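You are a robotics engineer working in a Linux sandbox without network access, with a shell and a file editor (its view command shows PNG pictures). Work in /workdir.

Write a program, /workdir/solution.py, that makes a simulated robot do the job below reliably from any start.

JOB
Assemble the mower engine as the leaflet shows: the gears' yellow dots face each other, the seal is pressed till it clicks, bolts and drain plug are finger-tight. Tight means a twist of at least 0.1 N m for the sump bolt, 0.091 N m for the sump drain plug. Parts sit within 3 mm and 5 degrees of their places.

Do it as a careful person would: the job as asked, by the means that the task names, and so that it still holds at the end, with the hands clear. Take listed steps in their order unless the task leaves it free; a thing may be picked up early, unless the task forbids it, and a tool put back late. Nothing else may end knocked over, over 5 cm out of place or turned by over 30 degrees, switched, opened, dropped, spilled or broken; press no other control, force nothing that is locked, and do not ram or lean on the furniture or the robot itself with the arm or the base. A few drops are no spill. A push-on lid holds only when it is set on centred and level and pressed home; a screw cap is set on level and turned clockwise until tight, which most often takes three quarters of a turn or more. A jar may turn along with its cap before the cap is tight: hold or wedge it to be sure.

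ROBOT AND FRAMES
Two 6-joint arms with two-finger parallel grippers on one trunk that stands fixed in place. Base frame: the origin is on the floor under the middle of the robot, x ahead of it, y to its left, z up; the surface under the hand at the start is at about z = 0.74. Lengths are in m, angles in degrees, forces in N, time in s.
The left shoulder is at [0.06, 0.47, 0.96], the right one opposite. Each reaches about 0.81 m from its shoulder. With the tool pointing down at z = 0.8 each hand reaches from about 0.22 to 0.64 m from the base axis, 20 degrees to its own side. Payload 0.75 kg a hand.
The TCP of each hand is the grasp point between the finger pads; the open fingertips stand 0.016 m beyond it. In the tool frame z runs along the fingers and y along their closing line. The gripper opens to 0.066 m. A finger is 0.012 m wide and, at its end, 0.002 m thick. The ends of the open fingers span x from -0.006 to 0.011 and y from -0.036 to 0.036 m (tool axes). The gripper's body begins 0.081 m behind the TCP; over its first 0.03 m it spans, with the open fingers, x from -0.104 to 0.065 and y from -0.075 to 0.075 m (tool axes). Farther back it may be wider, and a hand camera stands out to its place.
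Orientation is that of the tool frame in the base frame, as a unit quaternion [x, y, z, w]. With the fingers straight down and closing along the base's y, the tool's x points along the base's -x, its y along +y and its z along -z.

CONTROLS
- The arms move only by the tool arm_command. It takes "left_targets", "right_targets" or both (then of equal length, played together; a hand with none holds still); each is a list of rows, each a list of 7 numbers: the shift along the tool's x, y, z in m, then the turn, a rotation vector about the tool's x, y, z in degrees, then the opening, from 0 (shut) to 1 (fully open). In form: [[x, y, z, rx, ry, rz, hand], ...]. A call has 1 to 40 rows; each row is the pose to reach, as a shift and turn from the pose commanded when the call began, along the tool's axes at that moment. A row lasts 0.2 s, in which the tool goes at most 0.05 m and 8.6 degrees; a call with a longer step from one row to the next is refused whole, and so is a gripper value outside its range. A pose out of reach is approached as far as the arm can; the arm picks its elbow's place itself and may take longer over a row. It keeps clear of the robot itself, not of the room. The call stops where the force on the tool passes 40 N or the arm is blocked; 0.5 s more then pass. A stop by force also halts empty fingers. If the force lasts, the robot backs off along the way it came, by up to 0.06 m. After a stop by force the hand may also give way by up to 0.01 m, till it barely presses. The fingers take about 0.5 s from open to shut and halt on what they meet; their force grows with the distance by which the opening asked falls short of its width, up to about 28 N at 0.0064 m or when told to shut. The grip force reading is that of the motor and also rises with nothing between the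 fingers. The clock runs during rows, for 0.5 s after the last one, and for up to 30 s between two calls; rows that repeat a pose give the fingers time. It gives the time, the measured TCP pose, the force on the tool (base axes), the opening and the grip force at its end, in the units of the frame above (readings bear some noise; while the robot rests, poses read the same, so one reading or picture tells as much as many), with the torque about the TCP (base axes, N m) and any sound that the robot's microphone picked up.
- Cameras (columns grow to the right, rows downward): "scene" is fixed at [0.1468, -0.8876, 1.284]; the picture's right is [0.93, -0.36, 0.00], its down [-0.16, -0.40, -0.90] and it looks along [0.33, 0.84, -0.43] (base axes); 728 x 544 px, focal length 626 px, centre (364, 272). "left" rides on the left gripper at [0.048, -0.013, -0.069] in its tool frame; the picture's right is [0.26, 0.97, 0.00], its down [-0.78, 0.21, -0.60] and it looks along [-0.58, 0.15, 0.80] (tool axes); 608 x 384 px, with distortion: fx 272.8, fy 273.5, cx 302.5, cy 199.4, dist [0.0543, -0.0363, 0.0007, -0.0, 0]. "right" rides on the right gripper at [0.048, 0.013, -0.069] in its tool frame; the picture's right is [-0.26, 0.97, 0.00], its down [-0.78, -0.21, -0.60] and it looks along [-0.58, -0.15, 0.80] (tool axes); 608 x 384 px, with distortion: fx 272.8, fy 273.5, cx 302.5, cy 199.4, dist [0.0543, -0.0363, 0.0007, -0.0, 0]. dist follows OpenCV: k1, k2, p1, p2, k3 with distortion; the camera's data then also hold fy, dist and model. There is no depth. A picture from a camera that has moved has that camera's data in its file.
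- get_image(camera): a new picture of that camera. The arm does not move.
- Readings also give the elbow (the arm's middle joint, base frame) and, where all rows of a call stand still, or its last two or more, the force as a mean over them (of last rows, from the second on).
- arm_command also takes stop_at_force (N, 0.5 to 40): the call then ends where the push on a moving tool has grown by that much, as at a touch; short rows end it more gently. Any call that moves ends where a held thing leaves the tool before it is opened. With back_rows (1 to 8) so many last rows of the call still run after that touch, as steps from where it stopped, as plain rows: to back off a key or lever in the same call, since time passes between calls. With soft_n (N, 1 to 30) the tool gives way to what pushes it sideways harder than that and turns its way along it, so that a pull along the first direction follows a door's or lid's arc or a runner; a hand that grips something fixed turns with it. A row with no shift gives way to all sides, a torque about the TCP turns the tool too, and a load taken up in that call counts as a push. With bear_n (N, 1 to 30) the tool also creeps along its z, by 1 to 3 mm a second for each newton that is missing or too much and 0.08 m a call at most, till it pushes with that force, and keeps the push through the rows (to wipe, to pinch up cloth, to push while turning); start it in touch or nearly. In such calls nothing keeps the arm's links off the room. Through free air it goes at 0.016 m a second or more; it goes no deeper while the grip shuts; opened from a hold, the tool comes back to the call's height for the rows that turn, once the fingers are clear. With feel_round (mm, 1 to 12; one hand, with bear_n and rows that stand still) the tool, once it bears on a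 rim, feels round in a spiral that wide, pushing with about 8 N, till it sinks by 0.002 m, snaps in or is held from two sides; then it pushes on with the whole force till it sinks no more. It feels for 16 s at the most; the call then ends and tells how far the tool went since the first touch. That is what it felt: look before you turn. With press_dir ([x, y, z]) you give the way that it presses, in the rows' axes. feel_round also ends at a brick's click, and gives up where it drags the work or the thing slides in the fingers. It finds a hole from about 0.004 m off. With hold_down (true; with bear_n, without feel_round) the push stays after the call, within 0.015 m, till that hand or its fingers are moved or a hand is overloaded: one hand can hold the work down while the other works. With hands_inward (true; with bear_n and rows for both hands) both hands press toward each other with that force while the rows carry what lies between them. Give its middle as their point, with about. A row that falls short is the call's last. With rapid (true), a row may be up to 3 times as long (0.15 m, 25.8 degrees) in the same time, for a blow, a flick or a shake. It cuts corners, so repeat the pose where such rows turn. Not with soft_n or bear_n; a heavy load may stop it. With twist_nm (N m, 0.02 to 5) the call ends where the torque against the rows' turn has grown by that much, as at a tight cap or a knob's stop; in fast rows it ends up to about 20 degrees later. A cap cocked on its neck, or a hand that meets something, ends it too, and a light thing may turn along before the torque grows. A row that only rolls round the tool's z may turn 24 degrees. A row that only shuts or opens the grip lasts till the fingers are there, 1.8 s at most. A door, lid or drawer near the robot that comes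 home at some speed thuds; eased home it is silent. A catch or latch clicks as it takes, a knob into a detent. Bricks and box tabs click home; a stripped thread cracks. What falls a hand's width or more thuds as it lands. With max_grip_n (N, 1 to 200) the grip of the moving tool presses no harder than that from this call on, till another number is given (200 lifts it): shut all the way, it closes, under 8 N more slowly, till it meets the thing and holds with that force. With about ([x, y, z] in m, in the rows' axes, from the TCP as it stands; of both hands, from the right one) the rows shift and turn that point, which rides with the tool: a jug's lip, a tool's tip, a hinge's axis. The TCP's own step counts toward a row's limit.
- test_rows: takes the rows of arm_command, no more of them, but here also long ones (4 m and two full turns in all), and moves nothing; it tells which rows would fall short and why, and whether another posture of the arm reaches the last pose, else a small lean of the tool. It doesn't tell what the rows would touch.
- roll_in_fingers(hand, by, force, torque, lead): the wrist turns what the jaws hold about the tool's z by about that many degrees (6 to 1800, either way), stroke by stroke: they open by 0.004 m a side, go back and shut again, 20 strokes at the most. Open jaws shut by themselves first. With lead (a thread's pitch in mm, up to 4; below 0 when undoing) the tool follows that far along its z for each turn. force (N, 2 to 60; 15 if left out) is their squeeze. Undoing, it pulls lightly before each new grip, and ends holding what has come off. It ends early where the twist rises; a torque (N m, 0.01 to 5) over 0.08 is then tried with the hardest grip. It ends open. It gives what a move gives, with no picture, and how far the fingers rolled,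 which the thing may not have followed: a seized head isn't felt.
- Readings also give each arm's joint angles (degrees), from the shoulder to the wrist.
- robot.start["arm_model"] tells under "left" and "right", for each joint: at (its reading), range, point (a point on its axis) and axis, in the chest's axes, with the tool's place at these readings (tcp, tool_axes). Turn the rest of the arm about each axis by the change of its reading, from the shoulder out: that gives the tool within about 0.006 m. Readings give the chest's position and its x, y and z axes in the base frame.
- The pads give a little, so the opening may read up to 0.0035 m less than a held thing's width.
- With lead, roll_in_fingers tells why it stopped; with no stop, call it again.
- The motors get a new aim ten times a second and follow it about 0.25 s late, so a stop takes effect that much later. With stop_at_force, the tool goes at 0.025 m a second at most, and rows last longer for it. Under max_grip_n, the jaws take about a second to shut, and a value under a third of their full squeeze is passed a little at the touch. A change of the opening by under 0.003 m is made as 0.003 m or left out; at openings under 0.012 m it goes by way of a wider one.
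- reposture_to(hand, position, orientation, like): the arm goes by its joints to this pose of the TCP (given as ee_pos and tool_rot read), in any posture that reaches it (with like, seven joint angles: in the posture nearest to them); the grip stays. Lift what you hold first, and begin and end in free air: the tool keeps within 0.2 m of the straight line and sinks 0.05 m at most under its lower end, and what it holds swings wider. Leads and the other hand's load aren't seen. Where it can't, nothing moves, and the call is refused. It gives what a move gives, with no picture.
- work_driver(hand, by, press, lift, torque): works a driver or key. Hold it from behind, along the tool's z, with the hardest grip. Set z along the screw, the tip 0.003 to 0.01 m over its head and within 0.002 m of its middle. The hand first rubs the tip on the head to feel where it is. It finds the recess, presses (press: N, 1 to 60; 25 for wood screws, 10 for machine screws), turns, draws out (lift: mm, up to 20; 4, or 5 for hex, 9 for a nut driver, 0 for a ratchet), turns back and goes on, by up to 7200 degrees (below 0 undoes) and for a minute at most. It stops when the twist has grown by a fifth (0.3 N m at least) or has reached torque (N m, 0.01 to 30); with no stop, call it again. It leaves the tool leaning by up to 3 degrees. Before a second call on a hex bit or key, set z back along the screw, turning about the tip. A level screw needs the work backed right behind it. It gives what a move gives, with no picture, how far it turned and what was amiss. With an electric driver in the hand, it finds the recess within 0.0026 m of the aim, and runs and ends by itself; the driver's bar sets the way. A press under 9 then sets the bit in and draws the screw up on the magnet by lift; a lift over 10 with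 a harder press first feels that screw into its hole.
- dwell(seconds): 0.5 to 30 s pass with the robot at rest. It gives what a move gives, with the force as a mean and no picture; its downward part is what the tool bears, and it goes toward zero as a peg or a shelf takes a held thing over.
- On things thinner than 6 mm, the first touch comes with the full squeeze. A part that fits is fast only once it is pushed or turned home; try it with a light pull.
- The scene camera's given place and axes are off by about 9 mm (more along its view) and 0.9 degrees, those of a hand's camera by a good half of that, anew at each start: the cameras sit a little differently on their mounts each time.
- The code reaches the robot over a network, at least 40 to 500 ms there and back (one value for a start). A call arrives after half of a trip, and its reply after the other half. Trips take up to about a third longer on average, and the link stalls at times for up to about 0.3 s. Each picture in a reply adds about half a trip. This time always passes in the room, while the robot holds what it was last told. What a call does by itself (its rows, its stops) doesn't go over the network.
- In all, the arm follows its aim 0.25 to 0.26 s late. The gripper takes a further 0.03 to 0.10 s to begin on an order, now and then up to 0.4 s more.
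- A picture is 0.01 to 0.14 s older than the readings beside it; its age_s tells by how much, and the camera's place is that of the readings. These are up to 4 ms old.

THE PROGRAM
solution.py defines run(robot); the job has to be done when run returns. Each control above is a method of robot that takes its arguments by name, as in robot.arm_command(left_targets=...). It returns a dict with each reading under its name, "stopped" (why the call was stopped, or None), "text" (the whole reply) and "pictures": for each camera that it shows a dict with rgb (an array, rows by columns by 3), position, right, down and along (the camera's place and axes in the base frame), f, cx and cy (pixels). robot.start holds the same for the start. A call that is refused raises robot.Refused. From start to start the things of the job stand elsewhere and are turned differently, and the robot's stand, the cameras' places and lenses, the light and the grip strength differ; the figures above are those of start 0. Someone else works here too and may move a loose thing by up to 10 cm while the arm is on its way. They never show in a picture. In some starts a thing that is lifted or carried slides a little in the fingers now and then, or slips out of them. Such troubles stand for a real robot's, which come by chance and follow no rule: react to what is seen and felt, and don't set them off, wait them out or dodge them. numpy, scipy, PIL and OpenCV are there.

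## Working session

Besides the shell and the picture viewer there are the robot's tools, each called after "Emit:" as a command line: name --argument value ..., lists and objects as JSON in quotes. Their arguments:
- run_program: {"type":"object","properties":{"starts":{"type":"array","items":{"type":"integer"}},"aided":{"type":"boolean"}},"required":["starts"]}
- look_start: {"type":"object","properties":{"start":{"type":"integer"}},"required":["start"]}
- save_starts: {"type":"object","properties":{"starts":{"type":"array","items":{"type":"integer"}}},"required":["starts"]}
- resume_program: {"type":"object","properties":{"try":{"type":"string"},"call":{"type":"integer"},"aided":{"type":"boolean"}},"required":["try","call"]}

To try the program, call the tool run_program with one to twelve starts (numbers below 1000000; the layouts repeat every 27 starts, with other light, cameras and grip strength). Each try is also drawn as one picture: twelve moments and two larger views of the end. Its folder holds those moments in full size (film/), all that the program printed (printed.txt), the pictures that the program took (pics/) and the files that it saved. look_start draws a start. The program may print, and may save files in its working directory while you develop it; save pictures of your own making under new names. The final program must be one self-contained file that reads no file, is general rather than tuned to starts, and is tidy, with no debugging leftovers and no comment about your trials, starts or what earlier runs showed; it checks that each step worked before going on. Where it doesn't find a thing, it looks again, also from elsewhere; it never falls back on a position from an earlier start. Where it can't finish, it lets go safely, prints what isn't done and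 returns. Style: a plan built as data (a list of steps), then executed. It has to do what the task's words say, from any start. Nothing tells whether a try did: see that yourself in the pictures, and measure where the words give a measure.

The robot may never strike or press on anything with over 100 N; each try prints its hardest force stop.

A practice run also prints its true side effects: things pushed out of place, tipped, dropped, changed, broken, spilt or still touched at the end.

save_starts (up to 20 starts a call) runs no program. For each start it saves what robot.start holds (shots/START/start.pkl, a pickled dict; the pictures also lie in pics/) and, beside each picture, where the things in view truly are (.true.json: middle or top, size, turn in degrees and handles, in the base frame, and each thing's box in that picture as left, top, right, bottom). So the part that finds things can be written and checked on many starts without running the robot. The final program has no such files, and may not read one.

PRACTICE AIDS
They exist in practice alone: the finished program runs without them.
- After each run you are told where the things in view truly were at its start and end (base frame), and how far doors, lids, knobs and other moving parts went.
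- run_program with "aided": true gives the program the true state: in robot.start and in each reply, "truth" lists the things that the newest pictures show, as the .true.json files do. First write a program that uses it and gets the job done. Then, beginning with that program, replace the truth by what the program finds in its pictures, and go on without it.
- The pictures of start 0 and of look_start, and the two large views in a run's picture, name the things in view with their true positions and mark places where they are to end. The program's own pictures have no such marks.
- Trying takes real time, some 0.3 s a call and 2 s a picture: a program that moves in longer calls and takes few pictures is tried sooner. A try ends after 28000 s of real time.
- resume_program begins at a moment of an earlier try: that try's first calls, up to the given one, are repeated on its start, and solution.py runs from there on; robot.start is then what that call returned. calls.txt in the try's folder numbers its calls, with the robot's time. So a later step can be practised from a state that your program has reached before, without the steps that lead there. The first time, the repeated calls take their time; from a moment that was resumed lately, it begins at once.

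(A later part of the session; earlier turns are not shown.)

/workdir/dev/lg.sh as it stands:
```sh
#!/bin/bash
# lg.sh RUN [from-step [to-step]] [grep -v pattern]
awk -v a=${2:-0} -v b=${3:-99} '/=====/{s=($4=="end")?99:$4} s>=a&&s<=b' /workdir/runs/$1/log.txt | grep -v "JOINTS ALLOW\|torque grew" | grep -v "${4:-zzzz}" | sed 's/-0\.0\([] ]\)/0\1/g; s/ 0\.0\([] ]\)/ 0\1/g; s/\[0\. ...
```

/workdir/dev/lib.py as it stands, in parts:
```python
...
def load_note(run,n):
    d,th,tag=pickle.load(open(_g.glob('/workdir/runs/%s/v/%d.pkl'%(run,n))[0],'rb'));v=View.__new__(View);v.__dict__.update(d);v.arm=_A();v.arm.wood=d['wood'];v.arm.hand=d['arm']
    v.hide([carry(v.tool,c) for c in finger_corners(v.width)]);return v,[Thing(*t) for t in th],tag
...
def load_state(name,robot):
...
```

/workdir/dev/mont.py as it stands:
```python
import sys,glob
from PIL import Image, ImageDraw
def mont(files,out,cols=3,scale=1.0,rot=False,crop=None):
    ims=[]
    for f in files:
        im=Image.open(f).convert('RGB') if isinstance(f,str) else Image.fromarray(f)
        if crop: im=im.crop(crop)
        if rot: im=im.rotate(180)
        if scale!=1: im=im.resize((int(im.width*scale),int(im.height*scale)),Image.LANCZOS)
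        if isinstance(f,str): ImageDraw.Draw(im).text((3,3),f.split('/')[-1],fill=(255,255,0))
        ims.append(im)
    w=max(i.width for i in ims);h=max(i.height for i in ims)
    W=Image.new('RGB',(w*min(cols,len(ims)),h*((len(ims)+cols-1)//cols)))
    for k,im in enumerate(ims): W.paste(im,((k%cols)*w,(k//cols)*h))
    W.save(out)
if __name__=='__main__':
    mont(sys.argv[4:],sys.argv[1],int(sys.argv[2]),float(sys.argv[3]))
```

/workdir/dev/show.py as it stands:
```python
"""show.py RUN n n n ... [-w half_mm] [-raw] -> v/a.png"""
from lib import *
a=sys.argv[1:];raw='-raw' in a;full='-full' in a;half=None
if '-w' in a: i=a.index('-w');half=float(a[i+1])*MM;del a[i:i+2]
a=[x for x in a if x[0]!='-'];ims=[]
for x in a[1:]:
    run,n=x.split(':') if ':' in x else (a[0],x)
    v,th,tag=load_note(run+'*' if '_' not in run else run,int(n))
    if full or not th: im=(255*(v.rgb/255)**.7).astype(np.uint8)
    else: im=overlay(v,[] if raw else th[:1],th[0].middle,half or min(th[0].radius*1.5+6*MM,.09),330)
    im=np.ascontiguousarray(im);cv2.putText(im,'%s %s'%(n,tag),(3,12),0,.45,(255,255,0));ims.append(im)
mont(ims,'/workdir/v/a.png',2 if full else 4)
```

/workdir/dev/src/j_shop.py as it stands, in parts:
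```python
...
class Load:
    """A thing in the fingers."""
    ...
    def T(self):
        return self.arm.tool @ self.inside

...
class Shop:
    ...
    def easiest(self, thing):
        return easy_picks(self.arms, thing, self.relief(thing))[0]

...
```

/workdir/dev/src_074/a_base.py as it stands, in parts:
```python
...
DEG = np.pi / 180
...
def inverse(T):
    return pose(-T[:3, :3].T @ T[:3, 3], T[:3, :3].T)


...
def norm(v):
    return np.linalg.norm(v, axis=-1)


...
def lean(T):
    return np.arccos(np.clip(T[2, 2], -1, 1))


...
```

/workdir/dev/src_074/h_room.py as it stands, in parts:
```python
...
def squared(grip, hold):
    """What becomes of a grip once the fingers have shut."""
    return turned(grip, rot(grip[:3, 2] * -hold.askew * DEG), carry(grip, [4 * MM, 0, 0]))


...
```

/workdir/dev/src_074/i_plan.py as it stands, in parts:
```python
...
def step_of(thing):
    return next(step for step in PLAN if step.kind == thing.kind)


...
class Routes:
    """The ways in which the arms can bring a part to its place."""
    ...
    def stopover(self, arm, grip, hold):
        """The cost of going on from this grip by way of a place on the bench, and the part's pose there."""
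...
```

View /workdir/v/a.png

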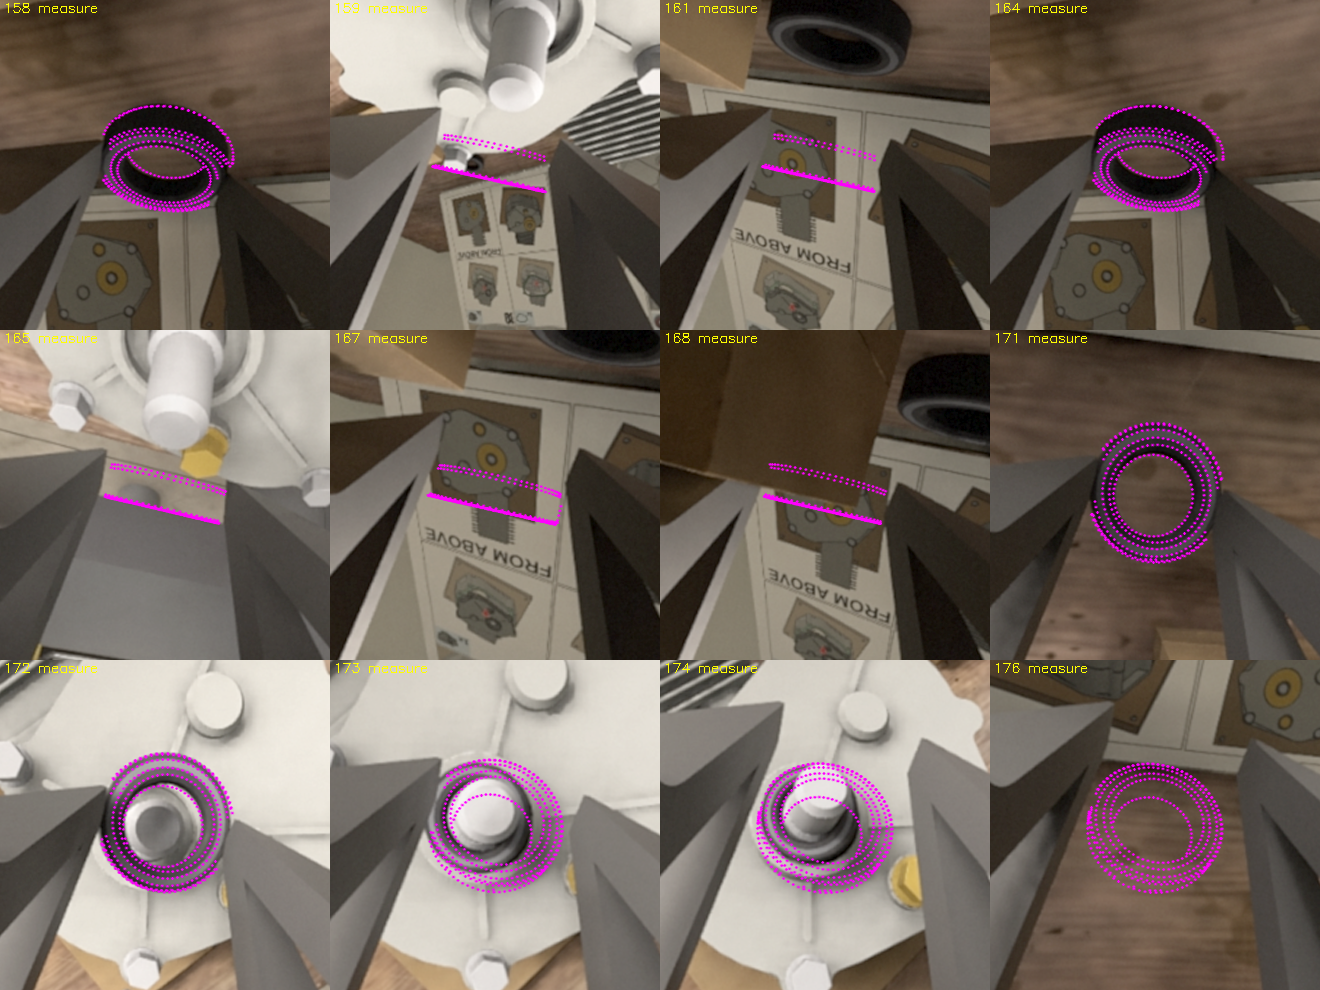

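```bash
cd /workdir; cat dev/src/c_arm.py | sed -n 1,300p; for f in runs/07[14]_start*/log.txt; do echo -n "$f: "; awk '/=====/{s=$4} s==15' $f | grep " shut\|measure" | awk '{if($3=="shut") printf "S%s/%s ", $4,$5; else printf "%s@%s ", $(NF-1),$NF}'; echo; done
```

```text
# ---------------------------------------------------------------------------- arms

OPEN, SHOULDER = 66 * MM, np.eye(6)[1]
FINGER = np.array([(9.0, 0, 15.2), (-0.3, 0, 14.9), (-1.7, 0, 13.2), (8.8, 2.1, 14.2), (-1.2, 2.1, 13.6),
                   (-22.8, 5.9, -45.5), (20, 5, -40), (20.6, 27.7, -44.4), (-14, 24, -45),
                   (-26, 8, -60), (14, 8, -60), (15, 30, -60), (-18, 30, -60)]) * MM


def finger_corners(width):
    """The corners of the two fingers in the tool's frame."""
    return [(FINGER + [0, width / 2, 0]) * [1, side, 1] for side in (1, -1)]


def eased(count):
    return [t * t * (3 - 2 * t) for t in np.arange(1, count + 1) / count]


class Arm:
    """One arm with its camera. Its poses are true ones, by way of the calibrated errors."""

    # joint zeros, camera's place and turn, give under weight, base's place and lean, link lengths
    SPREAD = np.r_[np.array([0.7, 0.7, 0.7, 4, 3, 2]) * DEG, [5 * MM] * 3, np.array([0.5, 0.5, 0.1]) * DEG,
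                   np.array([0.1, 0.15, 0.1]) * DEG, [2 * MM] * 3, [0.3 * DEG] * 2, [1 * MM] * 2]
    # how far a joint trails its aim, how much it gives to a N m, and how its resting place scatters
    PLAY = np.array([0.15, 0.75, 0.38, 0.15, 0.17, 0.15]) * DEG
    GIVE = np.array([0, 0.195, 0.08, 0.5, 0.5, 0]) * DEG
    SPRING = np.array([1.3, 0.26, 0.14, 3, 0.8, 3]) * DEG
    SCATTER = np.array([0.06, 0.1, 0.11, 0.08, 0.13, 0.1]) * DEG
    # the torque (N m) against which the shoulder still rises freely
    STRENGTH = 9.35

    def __init__(self, robot, hand):
        self.robot, self.hand = robot, hand
        self.side = -1 if hand == 'left' else 1
        self.chain = Chain(self.side, np.array([0.06, -0.47 * self.side, 0.96]))
        self.errors, self.tips, self.wood, self.clicks = np.zeros(len(self.SPREAD)), np.eye(4), None, 0
        self.read(robot.start)
        self.mount = inverse(self.chain.forward(self.q)) @ View(robot.start['pictures'][hand]).T
        self.aim, self.sure, self.opening, self.burden = self.q.copy(), False, OPEN, 0.0
        self.leads, self.mishaps = np.array([-self.PLAY, self.PLAY]), []

    def read(self, reply):
        self.q = self.chain.from_reply(reply, self.hand)
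        self.width = reply[self.hand + '_gripper_width']
        self.force = np.array(reply[self.hand + '_contact_force'])
        self.clicks += any(sound in str(reply.get('heard')) for sound in ('snap', 'click'))
        return reply

    def hand_pose(self, q, e):
        bent = q + e[:6] + np.r_[0, e[12:14], 0, e[14], 0] * self.chain.weight(q)
        T = turned(self.chain.links(bent, e[20:22])[0], rot([e[18], e[19], 0]), self.chain.shoulder)
        return shifted(T, e[15:18])

    def camera_pose(self, q, errors=None):
        e = self.errors if errors is None else errors
        return self.hand_pose(q, e) @ nudged(self.mount, e[6:12])

    def tool_pose(self, q):
        return self.hand_pose(q, self.errors) @ self.tips

    @property
    def tool(self):
        return self.tool_pose(self.q)

    @property
    def strained(self):
        return self.chain.strain(self.q, self.tool, self.burden) > self.STRENGTH

    def joints_for(self, T):
        """The readings at which the tool truly has this pose; None out of reach."""
        q = self.rough_joints(T)
        if self.chain.leeway(q) < -5 * DEG:
            return None
        for _ in range(3):
            q = q + np.linalg.solve(self.chain.jacobian(q + self.errors[:6]), gap(self.tool_pose(q), T))
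        return q if self.chain.leeway(q) > 0 and norm(gap(self.tool_pose(q), T)) < 1e-4 else None

    def rough_joints(self, T):
        moved = T.copy()
        moved[..., :3, 3] -= self.errors[15:18] + T[..., :3, 2] * self.tips[2, 3]
        return self.chain.backward(moved) - self.errors[:6]

    def sag(self, q):
        """The joints give twice as much to a load as to the weight that their motors know of."""
        return -self.GIVE * self.chain.weight(q, 2 * self.burden)

    def rows_between(self, a, b):
        way = gap(self.chain.forward(a), self.chain.forward(b))
        rolls_only = np.abs(a - b)[:5].max() < 1e-9
        return max(norm(way[:3]) / 0.042, norm(way[3:]) / ((18 if rolls_only else 7.5) * DEG), np.abs(a - b).max() / (18 * DEG), 1e-6)

    def bridged(self, aims):
        """These aims, with more between those that are too far apart for one row."""
        return [q for a, b in zip([self.aim, *aims], aims) for q in np.linspace(a, b, int(self.rows_between(a, b) / 1.1) + 2)[1:]]

    def send(self, aims, opening=None, **options):
        """Plays joint aims as rows; says whether all of them ran."""
        aims, opening = self.bridged(aims), self.opening if opening is None else opening
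        for first in range(0, len(aims), 40):
            back = inverse(self.chain.forward(self.aim))
            steps = [back @ self.chain.forward(q) for q in aims[first:first + 40]]
            rows = [[*map(float, T[:3, 3]), *map(float, rotvec(T[:3, :3]) / DEG), float(np.clip(opening / OPEN, 0, 1))]
                    for T in steps]
            self.reply = self.read(self.robot.arm_command(**{self.hand + '_targets': rows}, **options))
            self.aim, self.opening = aims[first:first + 40][-1], opening
            trace(self)  #dev
            if self.reply['stopped'] or 'out of reach' in self.reply['text']:
                self.aim, self.sure = self.q + self.sag(self.q), False
                return False
        return True

    def resume(self):
        """Makes the commanded pose known again after a stop."""
        if not self.sure:
            self.aim = self.q + self.sag(self.q)
            T = self.chain.forward(self.aim)
            try:
                self.read(self.robot.reposture_to(hand=self.hand, position=T[:3, 3].tolist(),
                                                  orientation=Rotation.from_matrix(T[:3, :3]).as_quat().tolist()))
                self.sure = True
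            except self.robot.Refused:
                pass

    def follow(self, path, extra=0.0, free=True, **options):
        """Leads the joints through these readings, each by as much as its friction asks."""
        self.resume()
        steps = np.diff([self.q, *path], axis=0)
        travel = np.abs(steps).sum(0)
        lead, aims = self.leads.mean(0), []
        for q, step in zip(path, steps):
            lead = np.where((travel > 0.04 * DEG) & (step != 0), np.where(step > 0, self.leads[1], self.leads[0]), lead)
            aims.append(q + self.sag(q) + lead + extra)
        ran = self.send(aims, **options)
        if ran and free:
            short = np.clip(path[-1] - self.q, -0.5 * DEG, 0.5 * DEG) * (travel > 1.5 * DEG)
            self.leads += short * (0.15 * (self.leads == lead) + 0.1)
        return ran

    def paced(self, way, pace):
        """Rows along a close-set way of readings, with a gentle start and end."""
        rows = np.cumsum([0, *map(self.rows_between, way, way[1:])])
        count = int(rows[-1] / pace) + 4
        speeds = np.minimum(np.minimum(np.arange(count), np.arange(count)[::-1]) + 0.7, 3)
        return list(np.array([np.interp(np.cumsum(speeds) / speeds.sum() * rows[-1], rows, joint) for joint in np.transpose(way)]).T)

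    def ladder(self, q):
        """Readings from these straight up, or up by the shoulder where the arm cannot."""
        rungs = [q]
        while len(rungs) < 15:
            higher = self.joints_for(shifted(self.tool_pose(rungs[-1]), UP * 15 * MM))
            steady = higher is not None and np.abs(higher - rungs[-1]).max() < 12 * DEG and higher[2] > min(rungs[-1][2], 28 * DEG)
            rungs.append(higher if steady else rungs[-1] - SHOULDER * 1.5 * DEG)
        return rungs

    def lift(self, rise):
        self.resume()
        self.follow(self.paced(self.ladder(self.q)[:int(rise / (15 * MM) + 1.8)], 0.25))

    def readings(self, poses):
        path = [self.joints_for(T) for T in poses]
        if any(q is None for q in path):
            raise Trouble('the %s arm does not reach' % self.hand)
        return path

    def glide(self, T, speed=0.06, free=True):
        """Goes in a straight line to this pose."""
        self.resume()
        start = self.tool
        way = gap(start, T)
        rows = int(max(norm(way[:3]), norm(way[3:]) * 0.2) / speed / 0.2) + 2
        return self.follow(self.readings([nudged(start, way * t) for t in eased(rows)]), free=free)

    def settle(self, T, point, slack, patience):
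        """Trims the pose till it is within slack of T, as seen at a point, by the joints that do it best.

        The rows of slack weigh a nudge. As the joints come to rest by chance, the slack grows with the tries.
        """
        in_tool, extra = carry(inverse(T), point), np.zeros(6)
        for attempt in range(4 * patience):
            here = self.tool @ pose(in_tool)
            miss = slack @ gap(here, T @ pose(in_tool))
            if norm(miss) < 1 + (attempt / patience) ** 2:
                return
            J = slack @ self.chain.jacobian(self.q + self.errors[:6], here[:3, 3])
            options, stiff = [], self.chain.strain(self.q, here, self.burden) > self.STRENGTH + 0.4
            for chosen in np.array(list(itertools.product((0, 1), repeat=6)))[1:]:
                A = J * chosen
                step = np.linalg.solve(A.T @ A + np.eye(6) / (10 * DEG) ** 2, A.T @ miss)
                if step[1] >= 0 or not stiff:
                    options.append((norm(miss - A @ step) ** 2 + ((A * self.SCATTER) ** 2).sum(), step))
            goal = self.q + min(options, key=lambda option: option[0])[1]
            if not self.follow([goal], extra):
                break
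            extra = 0.8 * extra + 0.35 * np.clip(goal - self.q, -0.4 * DEG, 0.4 * DEG)
        raise Trouble('the %s arm is held up' % self.hand)

    def arc(self, q, point):
        """The nudge of a point of the tool, and the joints' turn, as the shoulder alone lifts it by a metre."""
        nudge = self.chain.jacobian(q + self.errors[:6], point)[:, 1]
        return nudge / nudge[2], SHOULDER / nudge[2]

    def poise(self, T, point, slack, height=3 * MM):
        """Settles just above a pose, on the arc along which the shoulder alone takes a point of the tool down to it."""
        q, = self.readings([T])
        nudge, turn = self.arc(q, point)
        above, upward = self.tool_pose(q + turn * height), np.eye(6)[2]
        self.glide(above, 0.03)
        self.settle(above, point + nudge[:3] * height, slack @ (np.eye(6) - np.outer(nudge - upward, upward)), 10)

    def dip(self, depth):
        """Goes down by the shoulder alone, which strays least."""
        turn = self.arc(self.q, self.tool[:3, 3])[1]
        self.follow([self.q - turn * depth * t for t in eased(6)], free=False)

    def bear(self, T, force, rows=4):
        """Leans on what the tool touches at this pose with a straight force."""
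        self.resume()
        q, = self.readings([T])
        torque = self.chain.jacobian(q + self.errors[:6])[:3].T @ force
        aim = q + self.sag(q) + self.SPRING * torque + self.PLAY * np.tanh(self.SPRING * torque / self.PLAY)
        return self.send([self.aim + (aim - self.aim) * t for t in eased(rows)] + [aim])

    def shove(self, T, most, stray=np.inf):
        """Leans on what lies under the tool, harder whenever it sinks no more, till the tool is down at this pose, strays or clicks."""
        clicks = self.clicks
        for force in range(2, most + 1, 3):
            before = np.inf
            while 0 < (height := self.tool[2, 3] - T[2, 3]) < before - 0.5 * MM:
                ran, before = self.bear(shifted(T, UP * height), -UP * force), height
                note('bear', force, gap(T, self.tool) / SCALE, self.force)  #dev
                if not ran or norm(gap(T, self.tool)[:2]) > stray or self.clicks > clicks or self.force[2] > max(most + 5, 31):
                    return

    def relax(self):
        self.bear(self.tool, np.zeros(3), 3)

    def haul(self, T):
        """Lifts a heavy load to the height of this pose and draws it in till the shoulder has strength to spare.

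        Far out the shoulder only creeps, so the elbow does the lifting.
        """
        across = np.cross(UP, unit((T[:3, 3] - self.chain.shoulder) * [1, 1, 0]))
        kept, free = np.vstack([np.r_[across, 0, 0, 0], np.eye(6)[2:]]), [0, 2, 3, 4, 5]
        for _ in range(250):
            below = T[2, 3] - self.tool[2, 3]
            if not self.strained and below < 12 * MM:
                return
            for rise in (30 * MM, 10 * MM, 0, -10 * MM):
                q, goal = self.q.copy(), shifted(T, UP * min(rise - below, 0))
                for _ in range(3):
                    q[free] += np.linalg.solve((kept @ self.chain.jacobian(q))[:, free], kept @ gap(self.tool_pose(q), goal))
                if self.chain.leeway(q) > -3 * DEG:
                    break
            aim = q + self.sag(q) - SHOULDER * 2.3 * DEG
            if not self.send([self.aim + (aim - self.aim) * t for t in eased(6)] + [aim] * 24):
                break
            note('haul', self.q / DEG, self.tool[2, 3] - T[2, 3], float(self.chain.strain(self.q, self.tool, self.burden)))  #dev
        raise Trouble('the %s arm cannot lift its load' % self.hand)

    def grip(self, opening):
        self.send([self.aim] * 3, opening)

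    def pinch(self, width):
        """Shuts the fingers softly. Once they are on their way it asks for more, but too little to move them, so that the motor adds no force."""
        for _ in range(3):
            self.grip(width + 5 * MM)
            # The fingers' zero drifts, and they go to whole millimetres.
            first, self.opening = width + MM * (self.width < width + 4.78 * MM), width + 1.7 * MM
            rows = [[0, 0, 0, 0, 0, 0.2, first / OPEN]] + [[0] * 6 + [self.opening / OPEN]] * 3
            self.reply = self.read(self.robot.arm_command(**{self.hand + '_targets': rows}))
            self.sure = self.sure and not self.reply['stopped']
            if self.width < width + 1.38 * MM:
                return

    def roll(self, angle, opening, **options):
        """Sets the fingers, then rolls them clockwise; says whether they got all the way."""
        return self.send([self.aim] * 2 + [self.aim + np.eye(6)[5] * self.side * angle], opening, **options)

    def look(self, carried=()):
        view = View(self.robot.get_image(camera=self.hand)['pictures'][self.hand])
        seen = self.chain.backward(view.T @ inverse(self.mount))
        if np.abs(seen - self.q).max() > 0.06 * DEG:
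            self.q = seen
        view.arm, view.q, view.width = self, self.q.copy(), self.width
        return self.place(view, carried)

    def place(self, view, carried=()):
        view.tool, view.T = self.tool_pose(view.q), self.camera_pose(view.q)
        view.hide([*carried, *(carry(view.tool, corners) for corners in finger_corners(view.width))])
        return view
runs/071_start190837/log.txt: S32.10/1.30 32.10@#166 32.10@#167 34.00@#168 
runs/071_start365542/log.txt: S32.90/0.80 32.90@#153 32.90@#154 S32.50/1.40 32.50@#158 32.50@#159 35.20@#160 measured@one measured@one measured@one measured@one measured@one measured@one measured@one measured@one 
runs/071_start42019/log.txt: S32.20/0.60 32.20@#164 32.20@#165 S32.20/1.70 32.20@#169 32.20@#170 35.50@#171 
runs/071_start437028/log.txt: S33.00/0.80 33.00@#151 33.00@#152 34.70@#153 
runs/071_start458454/log.txt: S33.20/1.20 33.20@#172 33.20@#173 S32.30/1.20 32.30@#177 32.30@#178 34.70@#179 
runs/071_start532048/log.txt: S32.00/1.70 32.00@#155 32.00@#156 S32.40/1.90 32.40@#160 32.40@#161 33.90@#162 
runs/071_start603037/log.txt: S32.10/0.50 32.10@#154 32.10@#155 33.80@#156 
runs/071_start8952/log.txt: S32.20/0.80 32.00@#239 32.20@#240 34.80@#241 
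runs/074_start144788/log.txt: S33.00/0.80 33.00@#222 33.00@#223 S32.30/1.10 32.30@#227 32.30@#228 34.10@#229 
runs/074_start275831/log.txt: S32.30/0.70 32.30@#148 32.30@#149 S32.10/0.60 32.10@#153 32.10@#154 33.60@#155 
runs/074_start288289/log.txt: S32.50/0.60 32.50@#139 32.50@#140 34.80@#141 
runs/074_start486243/log.txt: 
runs/074_start540813/log.txt: S32.40/1.40 32.40@#140 32.40@#141 34.60@#142 measured@one 
runs/074_start646535/log.txt: S32.90/0.60 32.90@#158 32.50@#159 32.50@#160 32.50@#161 S33.30/1.10 33.30@#164 32.90@#165 32.90@#166 32.90@#167 33.30@#168 S33.30/0.50 33.30@#171 33.30@#172 32.90@#173 32.90@#174 32.90@#175 32.90@#176 measured@one 32.90@#177 
runs/074_start696744/log.txt: S32.20/0.80 32.20@#180 32.20@#181 S32.20/1.40 32.20@#185 32.20@#186 34.10@#187 
runs/074_start92524/log.txt: S32.40/1.30 32.40@#168 32.40@#169 35.10@#170 
```

```bash
cd /workdir; W=170 dev/lg.sh 074_start486243 8 8 'haul\|bear \|stock\|stroke [0-9]' | head -60; ls runs/074_start486243 | grep -v "^n[0-9]" | head -40; sed -n 40,80p dev/lib.py; cat dev/src/z*.py 2>/dev/null | head -80; ls dev
```

```text
658 ===== 8 gasket real 1192 cpu 133
658 hemmed in (bolt [591.6 12.1 746.8] 11.69)
660 recognise bolt [-1.7 -0.9 -0.1 1.0 1.0 -0.2] 1.09 #78
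675 at grip [-0.9 -0.5 -2.2 0.7 1.2 0.9]
676 recognise bolt [0.7 1.1 -0.2 0 0 0.1] 1.10 #79
677 shut 5.40 32.90 [0.9 0 2.4 20.7 0.5 -12.1]
679 measure bolt [0.1 -0.3 -0.4 0.3 1.7 -0.1] 1.20 5.40 #80
679 TROUBLE the right arm does not reach
680 measure bolt [0 -0.1 0 0.1 0.2 0] 1.14 5.40 #81
680 TROUBLE the right arm does not reach
681 measure bolt [0 0.1 0.1 0 -0.3 0] 1.21 5.40 #82
681 TROUBLE the right arm does not reach
682 measure bolt [0 0 0.0 0.1 0.1 0] 1.19 5.40 #83
682 TROUBLE the right arm does not reach
683 measure bolt [0 0 0 0 -0.1 0] 1.17 5.40 #84
683 TROUBLE the right arm does not reach
684 measure bolt [0 0 0 0.0 0.1 0] 1.17 5.40 #85
684 TROUBLE the right arm does not reach
685 measure bolt [0 0 0 0 0.1 0] 1.16 5.40 #86
685 TROUBLE the right arm does not reach
686 measure bolt [0 0 0 0 0.1 0] 1.18 5.40 #87
686 TROUBLE the right arm does not reach
687 measure bolt [0 0 0 0 0 0.0] 1.19 5.40 #88
687 TROUBLE the right arm does not reach
688 measure bolt [0 0 0 0 0 0] 1.18 5.40 #89
688 TROUBLE the right arm does not reach
689 measure bolt [0.1 0 0 0 0.1 0] 1.15 5.40 #90
689 TROUBLE the right arm does not reach
690 measure bolt [0 -0.1 -0.1 0 0.3 -0.1] 1.17 5.40 #91
690 TROUBLE the right arm does not reach
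691 measure bolt [0 0 0.1 0 -0.2 0] 1.21 5.40 #92
691 TROUBLE the right arm does not reach
692 measure bolt [0.1 0 -0.1 -0.1 0 0] 1.15 5.40 #93
692 TROUBLE the right arm does not reach
693 measure bolt [0 0.1 0 0.1 0 0] 1.22 5.40 #94
693 TROUBLE the right arm does not reach
694 measure bolt [0 0 -0.1 -0.1 0.1 0] 1.15 5.40 #95
694 TROUBLE the right arm does not reach
695 measure bolt [0 0.1 0.1 0 -0.3 0.1] 1.14 5.40 #96
695 TROUBLE the right arm does not reach
696 measure bolt [0 0 0.0 0 0 0] 1.15 5.40 #97
696 TROUBLE the right arm does not reach
696 FAIL the gasket could not be fitted
697 measure bolt [0 0 -0.1 0.1 0.4 0] 1.20 5.40 #98
calls.txt
film
film.png
known1.pkl
known2.pkl
log.txt
pics
printed.txt
s0.pkl
s1.pkl
s2.pkl
s3.pkl
s4.pkl
s5.pkl
s6.pkl
s7.pkl
s8.pkl
solution.py
survey1.pkl
survey2.pkl
texts.txt
trace.txt
v
    out=[]
    for f in _g.glob('/workdir/shots/%d/pics/*.true.json'%(n%27)):
        t=json.load(open(f))
        for e in (t if isinstance(t,list) else t['things']):
            if e['name'] in NAMES and not any(o['name']==e['name'] and norm(np.subtract(o['centre'],e['centre']))<.004 for o in out): out.append(e)
    return out

def report(kind,count,F): pass
def load_shop(n,robot=None):
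    A,V,D=load_views(f'/workdir/data/s{n}.pkl');K,bench=pickle.load(open(f'/workdir/data/k{n}.pkl','rb'))
    S=Shop(robot or A['left'].robot)
    for a in S.arms: a.__dict__.update(D['arms'][a.hand]); a.wood=A[a.hand].wood
    S.things=[facing_robot(Thing(*k)) if k[0]=='leaflet' else Thing(*k) for k in K if not(n==2 and k[0]=='gasket stand')];S.bench=bench;S.views=V
    for v in V: v.arm=[a for a in S.arms if a.hand==v.arm.hand][0]
    return S
SCALE=np.repeat([MM,DEG],3)
LOG=dict(calls=0,t=0,n=0,robot=None)
def fmt(a):
    if isinstance(a,(float,np.floating)): return '%.2f'%a
    if isinstance(a,np.ndarray): return '['+' '.join('%.1f'%x for x in a.ravel())+']'
    if isinstance(a,Hold): return 'H(%g,%g,%g)'%(a.floor,a.roll,a.askew)
    if isinstance(a,tuple): return '('+' '.join(map(fmt,a))+')'
    return str(a)
def note(*a,view=None,things=()):
    tag=''
    if view is not None:
        LOG['n']+=1;tag=' #%d'%LOG['n'];_os.makedirs('v',exist_ok=True)
        d={k:x for k,x in view.__dict__.items() if k not in('hidden',)};d['arm']=view.arm.hand;d['wood']=view.arm.wood
        pickle.dump((d,[(t.kind,t.T) for t in things],a[0]),open('v/%d.pkl'%LOG['n'],'wb'))
    open('log.txt','a').write('%4d %5.0f '%(LOG['calls'],LOG['t'])+' '.join(map(fmt,a))+tag+'\n')
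class Spy:
    """counts calls, logs stops and sounds"""
    def __init__(s,robot): s.r=robot;s.start=robot.start;s.Refused=robot.Refused;LOG['robot']=s;s.truth=None
    def __getattr__(s,name):
        def call(**k):
            if LOG['calls']>LOG.get('cap',2300): note('CAPPED');raise SystemError('capped')
            try: r=getattr(s.r,name)(**k)
            except s.Refused as e: note('REFUSED',name,str(e)[:200]);raise
            LOG['calls']+=1;LOG['t']=r.get('t',LOG['t']);s.truth=r.get('truth') or s.truth
            for key in r:
                if (key=='stopped' or key not in s.start and 'mean' not in key and key!='truth') and r[key] and 'torque grew' not in str(r[key]) and 'allow a turn' not in key and 'stopped in' not in key and 'so far' not in key: note(key.upper(),r[key])
__pycache__
ba0.py
build.py
build_dev.py
cal_runs.py
cam.py
circ.py
cu.py
e2.py
e3.py
e4.py
ed.py
final_gauges.py
fit0.py
fit1.py
fit2.py
fit3.py
kin.py
lg.sh
lib.py
mont.py
pick_survey.py
plot.py
show.py
showat.py
showfull.py
showk.py
showlay.py
showtip.py
sol.sh
src
src_040
src_042
src_054
src_058
src_060
src_064
src_071
src_074
src_v1
t_bench.py
t_bolt.py
t_cal.py
t_cal2.py
t_cal3.py
t_cam.py
t_cam2.py
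t_cam3.py
t_cam4.py
t_chk.py
t_col.py
t_cov.py
t_dim.py
t_dim2.py
t_dot.py
t_dowel.py
t_drift.py
t_drop.py
t_find.py
t_fix.py
t_foul.py
t_gas.py
t_gas2.py
t_gas3.py
t_gear.py
t_grip.py
t_hard.py
t_map.py
t_meas.py
t_one.py
t_pin.py
t_rake.py
t_rake2.py
t_rake3.py
t_rake4.py
t_reach.py
t_seal.py
t_see.py
t_servo.py
t_spring.py
t_stand.py
t_step.py
t_tint.py
t_tip.py
t_touch.py
t_why.py
t_why2.py
tr.py
wrap.py
x0.py
x_body.py
x_one.py
x_pinch.py
x_plug.py
x_probe.py
x_servo.py
x_servo2.py
x_servo3.py
x_soft.py
x_soft2.py
x_soft3.py
x_soft4.py
x_survey.py
```

```bash
cd /workdir; sed -n 80,160p dev/lib.py; cd dev; export OMP_NUM_THREADS=1; python show.py 074_start486243 78 79 80 81 -full
```

```text
                if (key=='stopped' or key not in s.start and 'mean' not in key and key!='truth') and r[key] and 'torque grew' not in str(r[key]) and 'allow a turn' not in key and 'stopped in' not in key and 'so far' not in key: note(key.upper(),r[key])
            open('texts.txt','a').write('--- %d %s\n%s\n'%(LOG['calls'],name,r['text'] if name!='get_image' else ''))
            return r
        return call
class _A: pass
def load_note(run,n):
    d,th,tag=pickle.load(open(_g.glob('/workdir/runs/%s/v/%d.pkl'%(run,n))[0],'rb'));v=View.__new__(View);v.__dict__.update(d);v.arm=_A();v.arm.wood=d['wood'];v.arm.hand=d['arm']
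    v.hide([carry(v.tool,c) for c in finger_corners(v.width)]);return v,[Thing(*t) for t in th],tag
def start_number(): return int(_os.getcwd().split('start')[-1])
def save_state(S,name):
    keys=('errors','tips','wood','mount','aim','sure','opening','leads','q','width')
    pickle.dump(dict(arms=[{k:getattr(a,k) for k in keys} for a in S.arms],things=[(t.kind,t.T,S.mounted.index(t)+1 if t in S.mounted else 0) for t in S.things],bench=S.bench,calls=LOG['calls'],surveys=S.surveys),open(name,'wb'))
def load_state(name,robot):
    D=pickle.load(open(name,'rb'));S=Shop(FakeRobot(pickle.load(open('/workdir/shots/0/start.pkl','rb'))));S.robot=robot;S.bench=D['bench'];LOG['calls']=D['calls'];S.surveys=D.get('surveys',1)
    for a,d in zip(S.arms,D['arms']): a.__dict__.update(d);a.robot=robot
    S.busy=None
    n=start_number() if 'start' in _os.getcwd() else int(name.split('start')[1].split('/')[0])
    S.views=load_views('/workdir/data/s%d.pkl'%n if _os.path.exists('/workdir/data/s%d.pkl'%n) else _os.path.dirname(name)+'/survey1.pkl')[1]
    for v in S.views: v.arm=[a for a in S.arms if a.hand==v.arm.hand][0]
    for k,T,m in sorted(D['things'],key=lambda e:e[2]):
        S.things.append(Thing(k,T))
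        if m: S.mounted.append(S.things[-1])
    return S
def keep(S,views):
    dump_views(views,S.arms,'survey%d.pkl'%S.surveys)
    pickle.dump(([(k.kind,k.T,k.score) for k in S.things],S.bench),open('known%d.pkl'%S.surveys,'wb'))
T0=time.time()
def true_note(S,i):
    p=S.mounted[-1].middle;E=[e for e in LOG['robot'].truth or [] if NAMES.get(e['name'])==PLAN[i].kind and norm(np.subtract(e['centre'],p))<.03]
    for e in E: note('true',PLAN[i].kind,'z %.1f'%(e['centre'][2]/MM-p[2]/MM),'yaw',e['yaw'],'tilt',e['tilt'],'engine %.1f'%(bearing(S.place_of(PLAN[0],0)[:,0])/DEG))
def drive(robot,state=None,steps=range(17)):
    """dev driver: from a saved state (resume), the saved survey of this start, or a new survey"""
    import traceback
    n=start_number();fails=0
    if state: S=load_state('/workdir/runs/%s.pkl'%state,Spy(robot))
    elif _os.path.exists('/workdir/data/k%d.pkl'%n):
        S=load_shop(n,Spy(robot));S.surveys=1
        for a in S.arms: a.resume(); a.follow(a.paced(np.linspace(a.q,station(a,*PARK),20),1.)+[station(a,*PARK)])
    else:
        S=Shop(Spy(robot));S.get_ready();note('ready',len(S.things),*[(t.kind,t.score) for t in S.things if t.score<.85])
    for i in steps:
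        note('=====',i,PLAN[i].kind,'real %d cpu %d'%(time.time()-T0,time.process_time()));save_state(S,'s%d.pkl'%i)
        try: S.carry_out(len(S.mounted),PLAN[i]);true_note(S,i)
        except Exception as e:
            note('FAIL',e if isinstance(e,Trouble) else traceback.format_exc()[-700:]);print('failed',i,PLAN[i].kind,e);fails+=1
            if fails>2 or i==9 or isinstance(e,SystemError): return S
            try: S.free_hands()
            except Trouble: return S
    note('===== end');save_state(S,'s%d.pkl'%(i+1));S.park(S.arms);return S
def trace(a):
    open('trace.txt','a').write(' '.join('%.5f'%x for x in np.r_[LOG['calls'],a.side,a.q,a.aim,a.force,a.reply[a.hand+'_wrist_torque'],a.burden])+'\n')
def begin(robot):
    S=load_shop(start_number(),Spy(robot));S.surveys=1
    for a in S.arms: a.resume(); a.follow(a.paced(np.linspace(a.q,station(a,*PARK),20),1.)+[station(a,*PARK)])
    return S
def room_test(robot):
    import traceback
    S=begin(robot);note('===== 0 room');LOG["cap"]=480
    try: S.make_room();S.free_hands()
    except Exception as e: note('FAIL',traceback.format_exc()[-700:]);return
    note('===== end',*[(t.kind,t.middle/MM,S.easiest(t).cost) for t in S.loose if t.kind not in BROAD and S.easiest(t).cost>6]);S.park(S.arms)
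```

View /workdir/v/a.png

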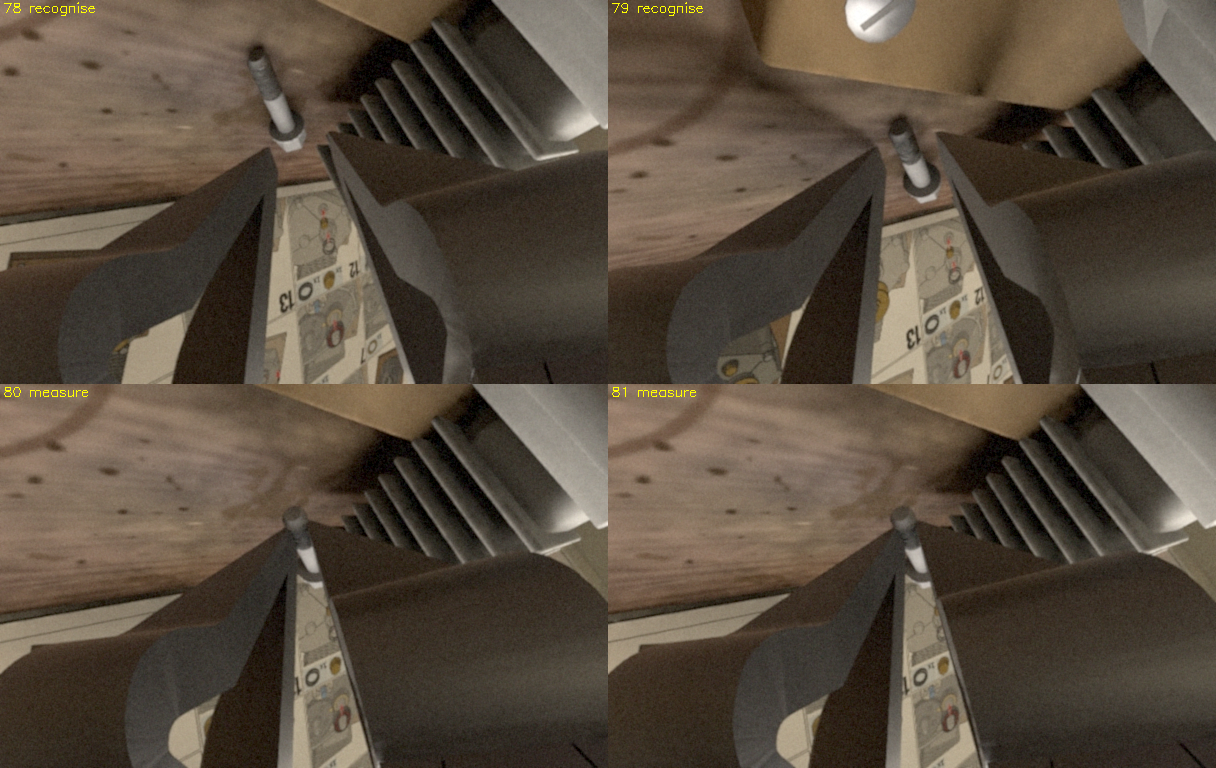

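```bash
cd /workdir/dev; export OMP_NUM_THREADS=1; cat > t_aside.py <<'E'
from lib import *
import lib
lib.note=lambda *a,**k: print(' '.join(map(fmt,a)))
run='074_start486243'
S=load_state('/workdir/runs/%s/s8.pkl'%run,None)
v0,th0,_=load_note(run,79);v,th,_=load_note(run,80)
thing=min(S.loose,key=lambda t:norm(t.middle-th0[0].middle));pick=S.easiest(thing);print(pick.cost,pick.hold)
thing.T=th0[0].T;arm=S.arms[1];arm.q=v0.q;S.busy=arm
S.load=L=Load(arm,thing,pick.hold,squared(pick.grip,pick.hold));arm.q=v.q;L.inside=inverse(v.tool)@th[0].T
print('lean',lean(thing.T)/DEG,lean(L.T)/DEG);print(L.inside, v0.tool, thing.T, L.T)
R=Routes(S,step_of(thing),thing);print(len(R.spots));print(R.stopover(arm,L.grip,L.hold));print(R.stopover(arm,squared(pick.grip,pick.hold),L.hold))
print((thing.T@L.grip),(thing.T@squared(pick.grip,pick.hold)))
E
python t_aside.py
```

```text
11.687666697453054 Hold(width=8, floor=1, across=8.0, pitches=range(30, 141, 6), cost=3.625, roll=0, askew=0)
lean 80.71919645575304 83.17717922436199
[[ 0.53  0.   -0.85  0.01]
 [-0.01  1.   -0.   -0.  ]
 [ 0.85  0.01  0.53  0.01]
 [ 0.    0.    0.    1.  ]] [[-0.65 -0.7   0.31  0.58]
 [-0.44  0.67  0.6  -0.  ]
 [-0.62  0.25 -0.74  0.76]
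 [ 0.    0.    0.    1.  ]] [[-0.36 -0.61  0.71  0.57]
 [ 0.55  0.47  0.69 -0.  ]
 [-0.75  0.64  0.16  0.74]
 [ 0.    0.    0.    1.  ]] [[-0.09 -0.69  0.72  0.57]
 [ 0.26  0.68  0.69 -0.01]
 [-0.96  0.25  0.12  0.77]
 [ 0.    0.    0.    1.  ]]
48
(inf, None)
(np.float64(11.213424423921378), array([[-0.36, -0.61,  0.71,  0.34],
       [ 0.55,  0.47,  0.69, -0.27],
       [-0.75,  0.64,  0.16,  0.74],
       [ 0.  ,  0.  ,  0.  ,  1.  ]]))
[[-0.79 -0.6   0.07  0.58]
 [-0.29  0.47  0.84 -0.01]
 [-0.54  0.64 -0.55  0.76]
 [ 0.    0.    0.    1.  ]] [[-0.66 -0.7   0.28  0.58]
 [-0.44  0.66  0.61 -0.  ]
 [-0.61  0.28 -0.74  0.76]
 [ 0.    0.    0.    1.  ]]
```

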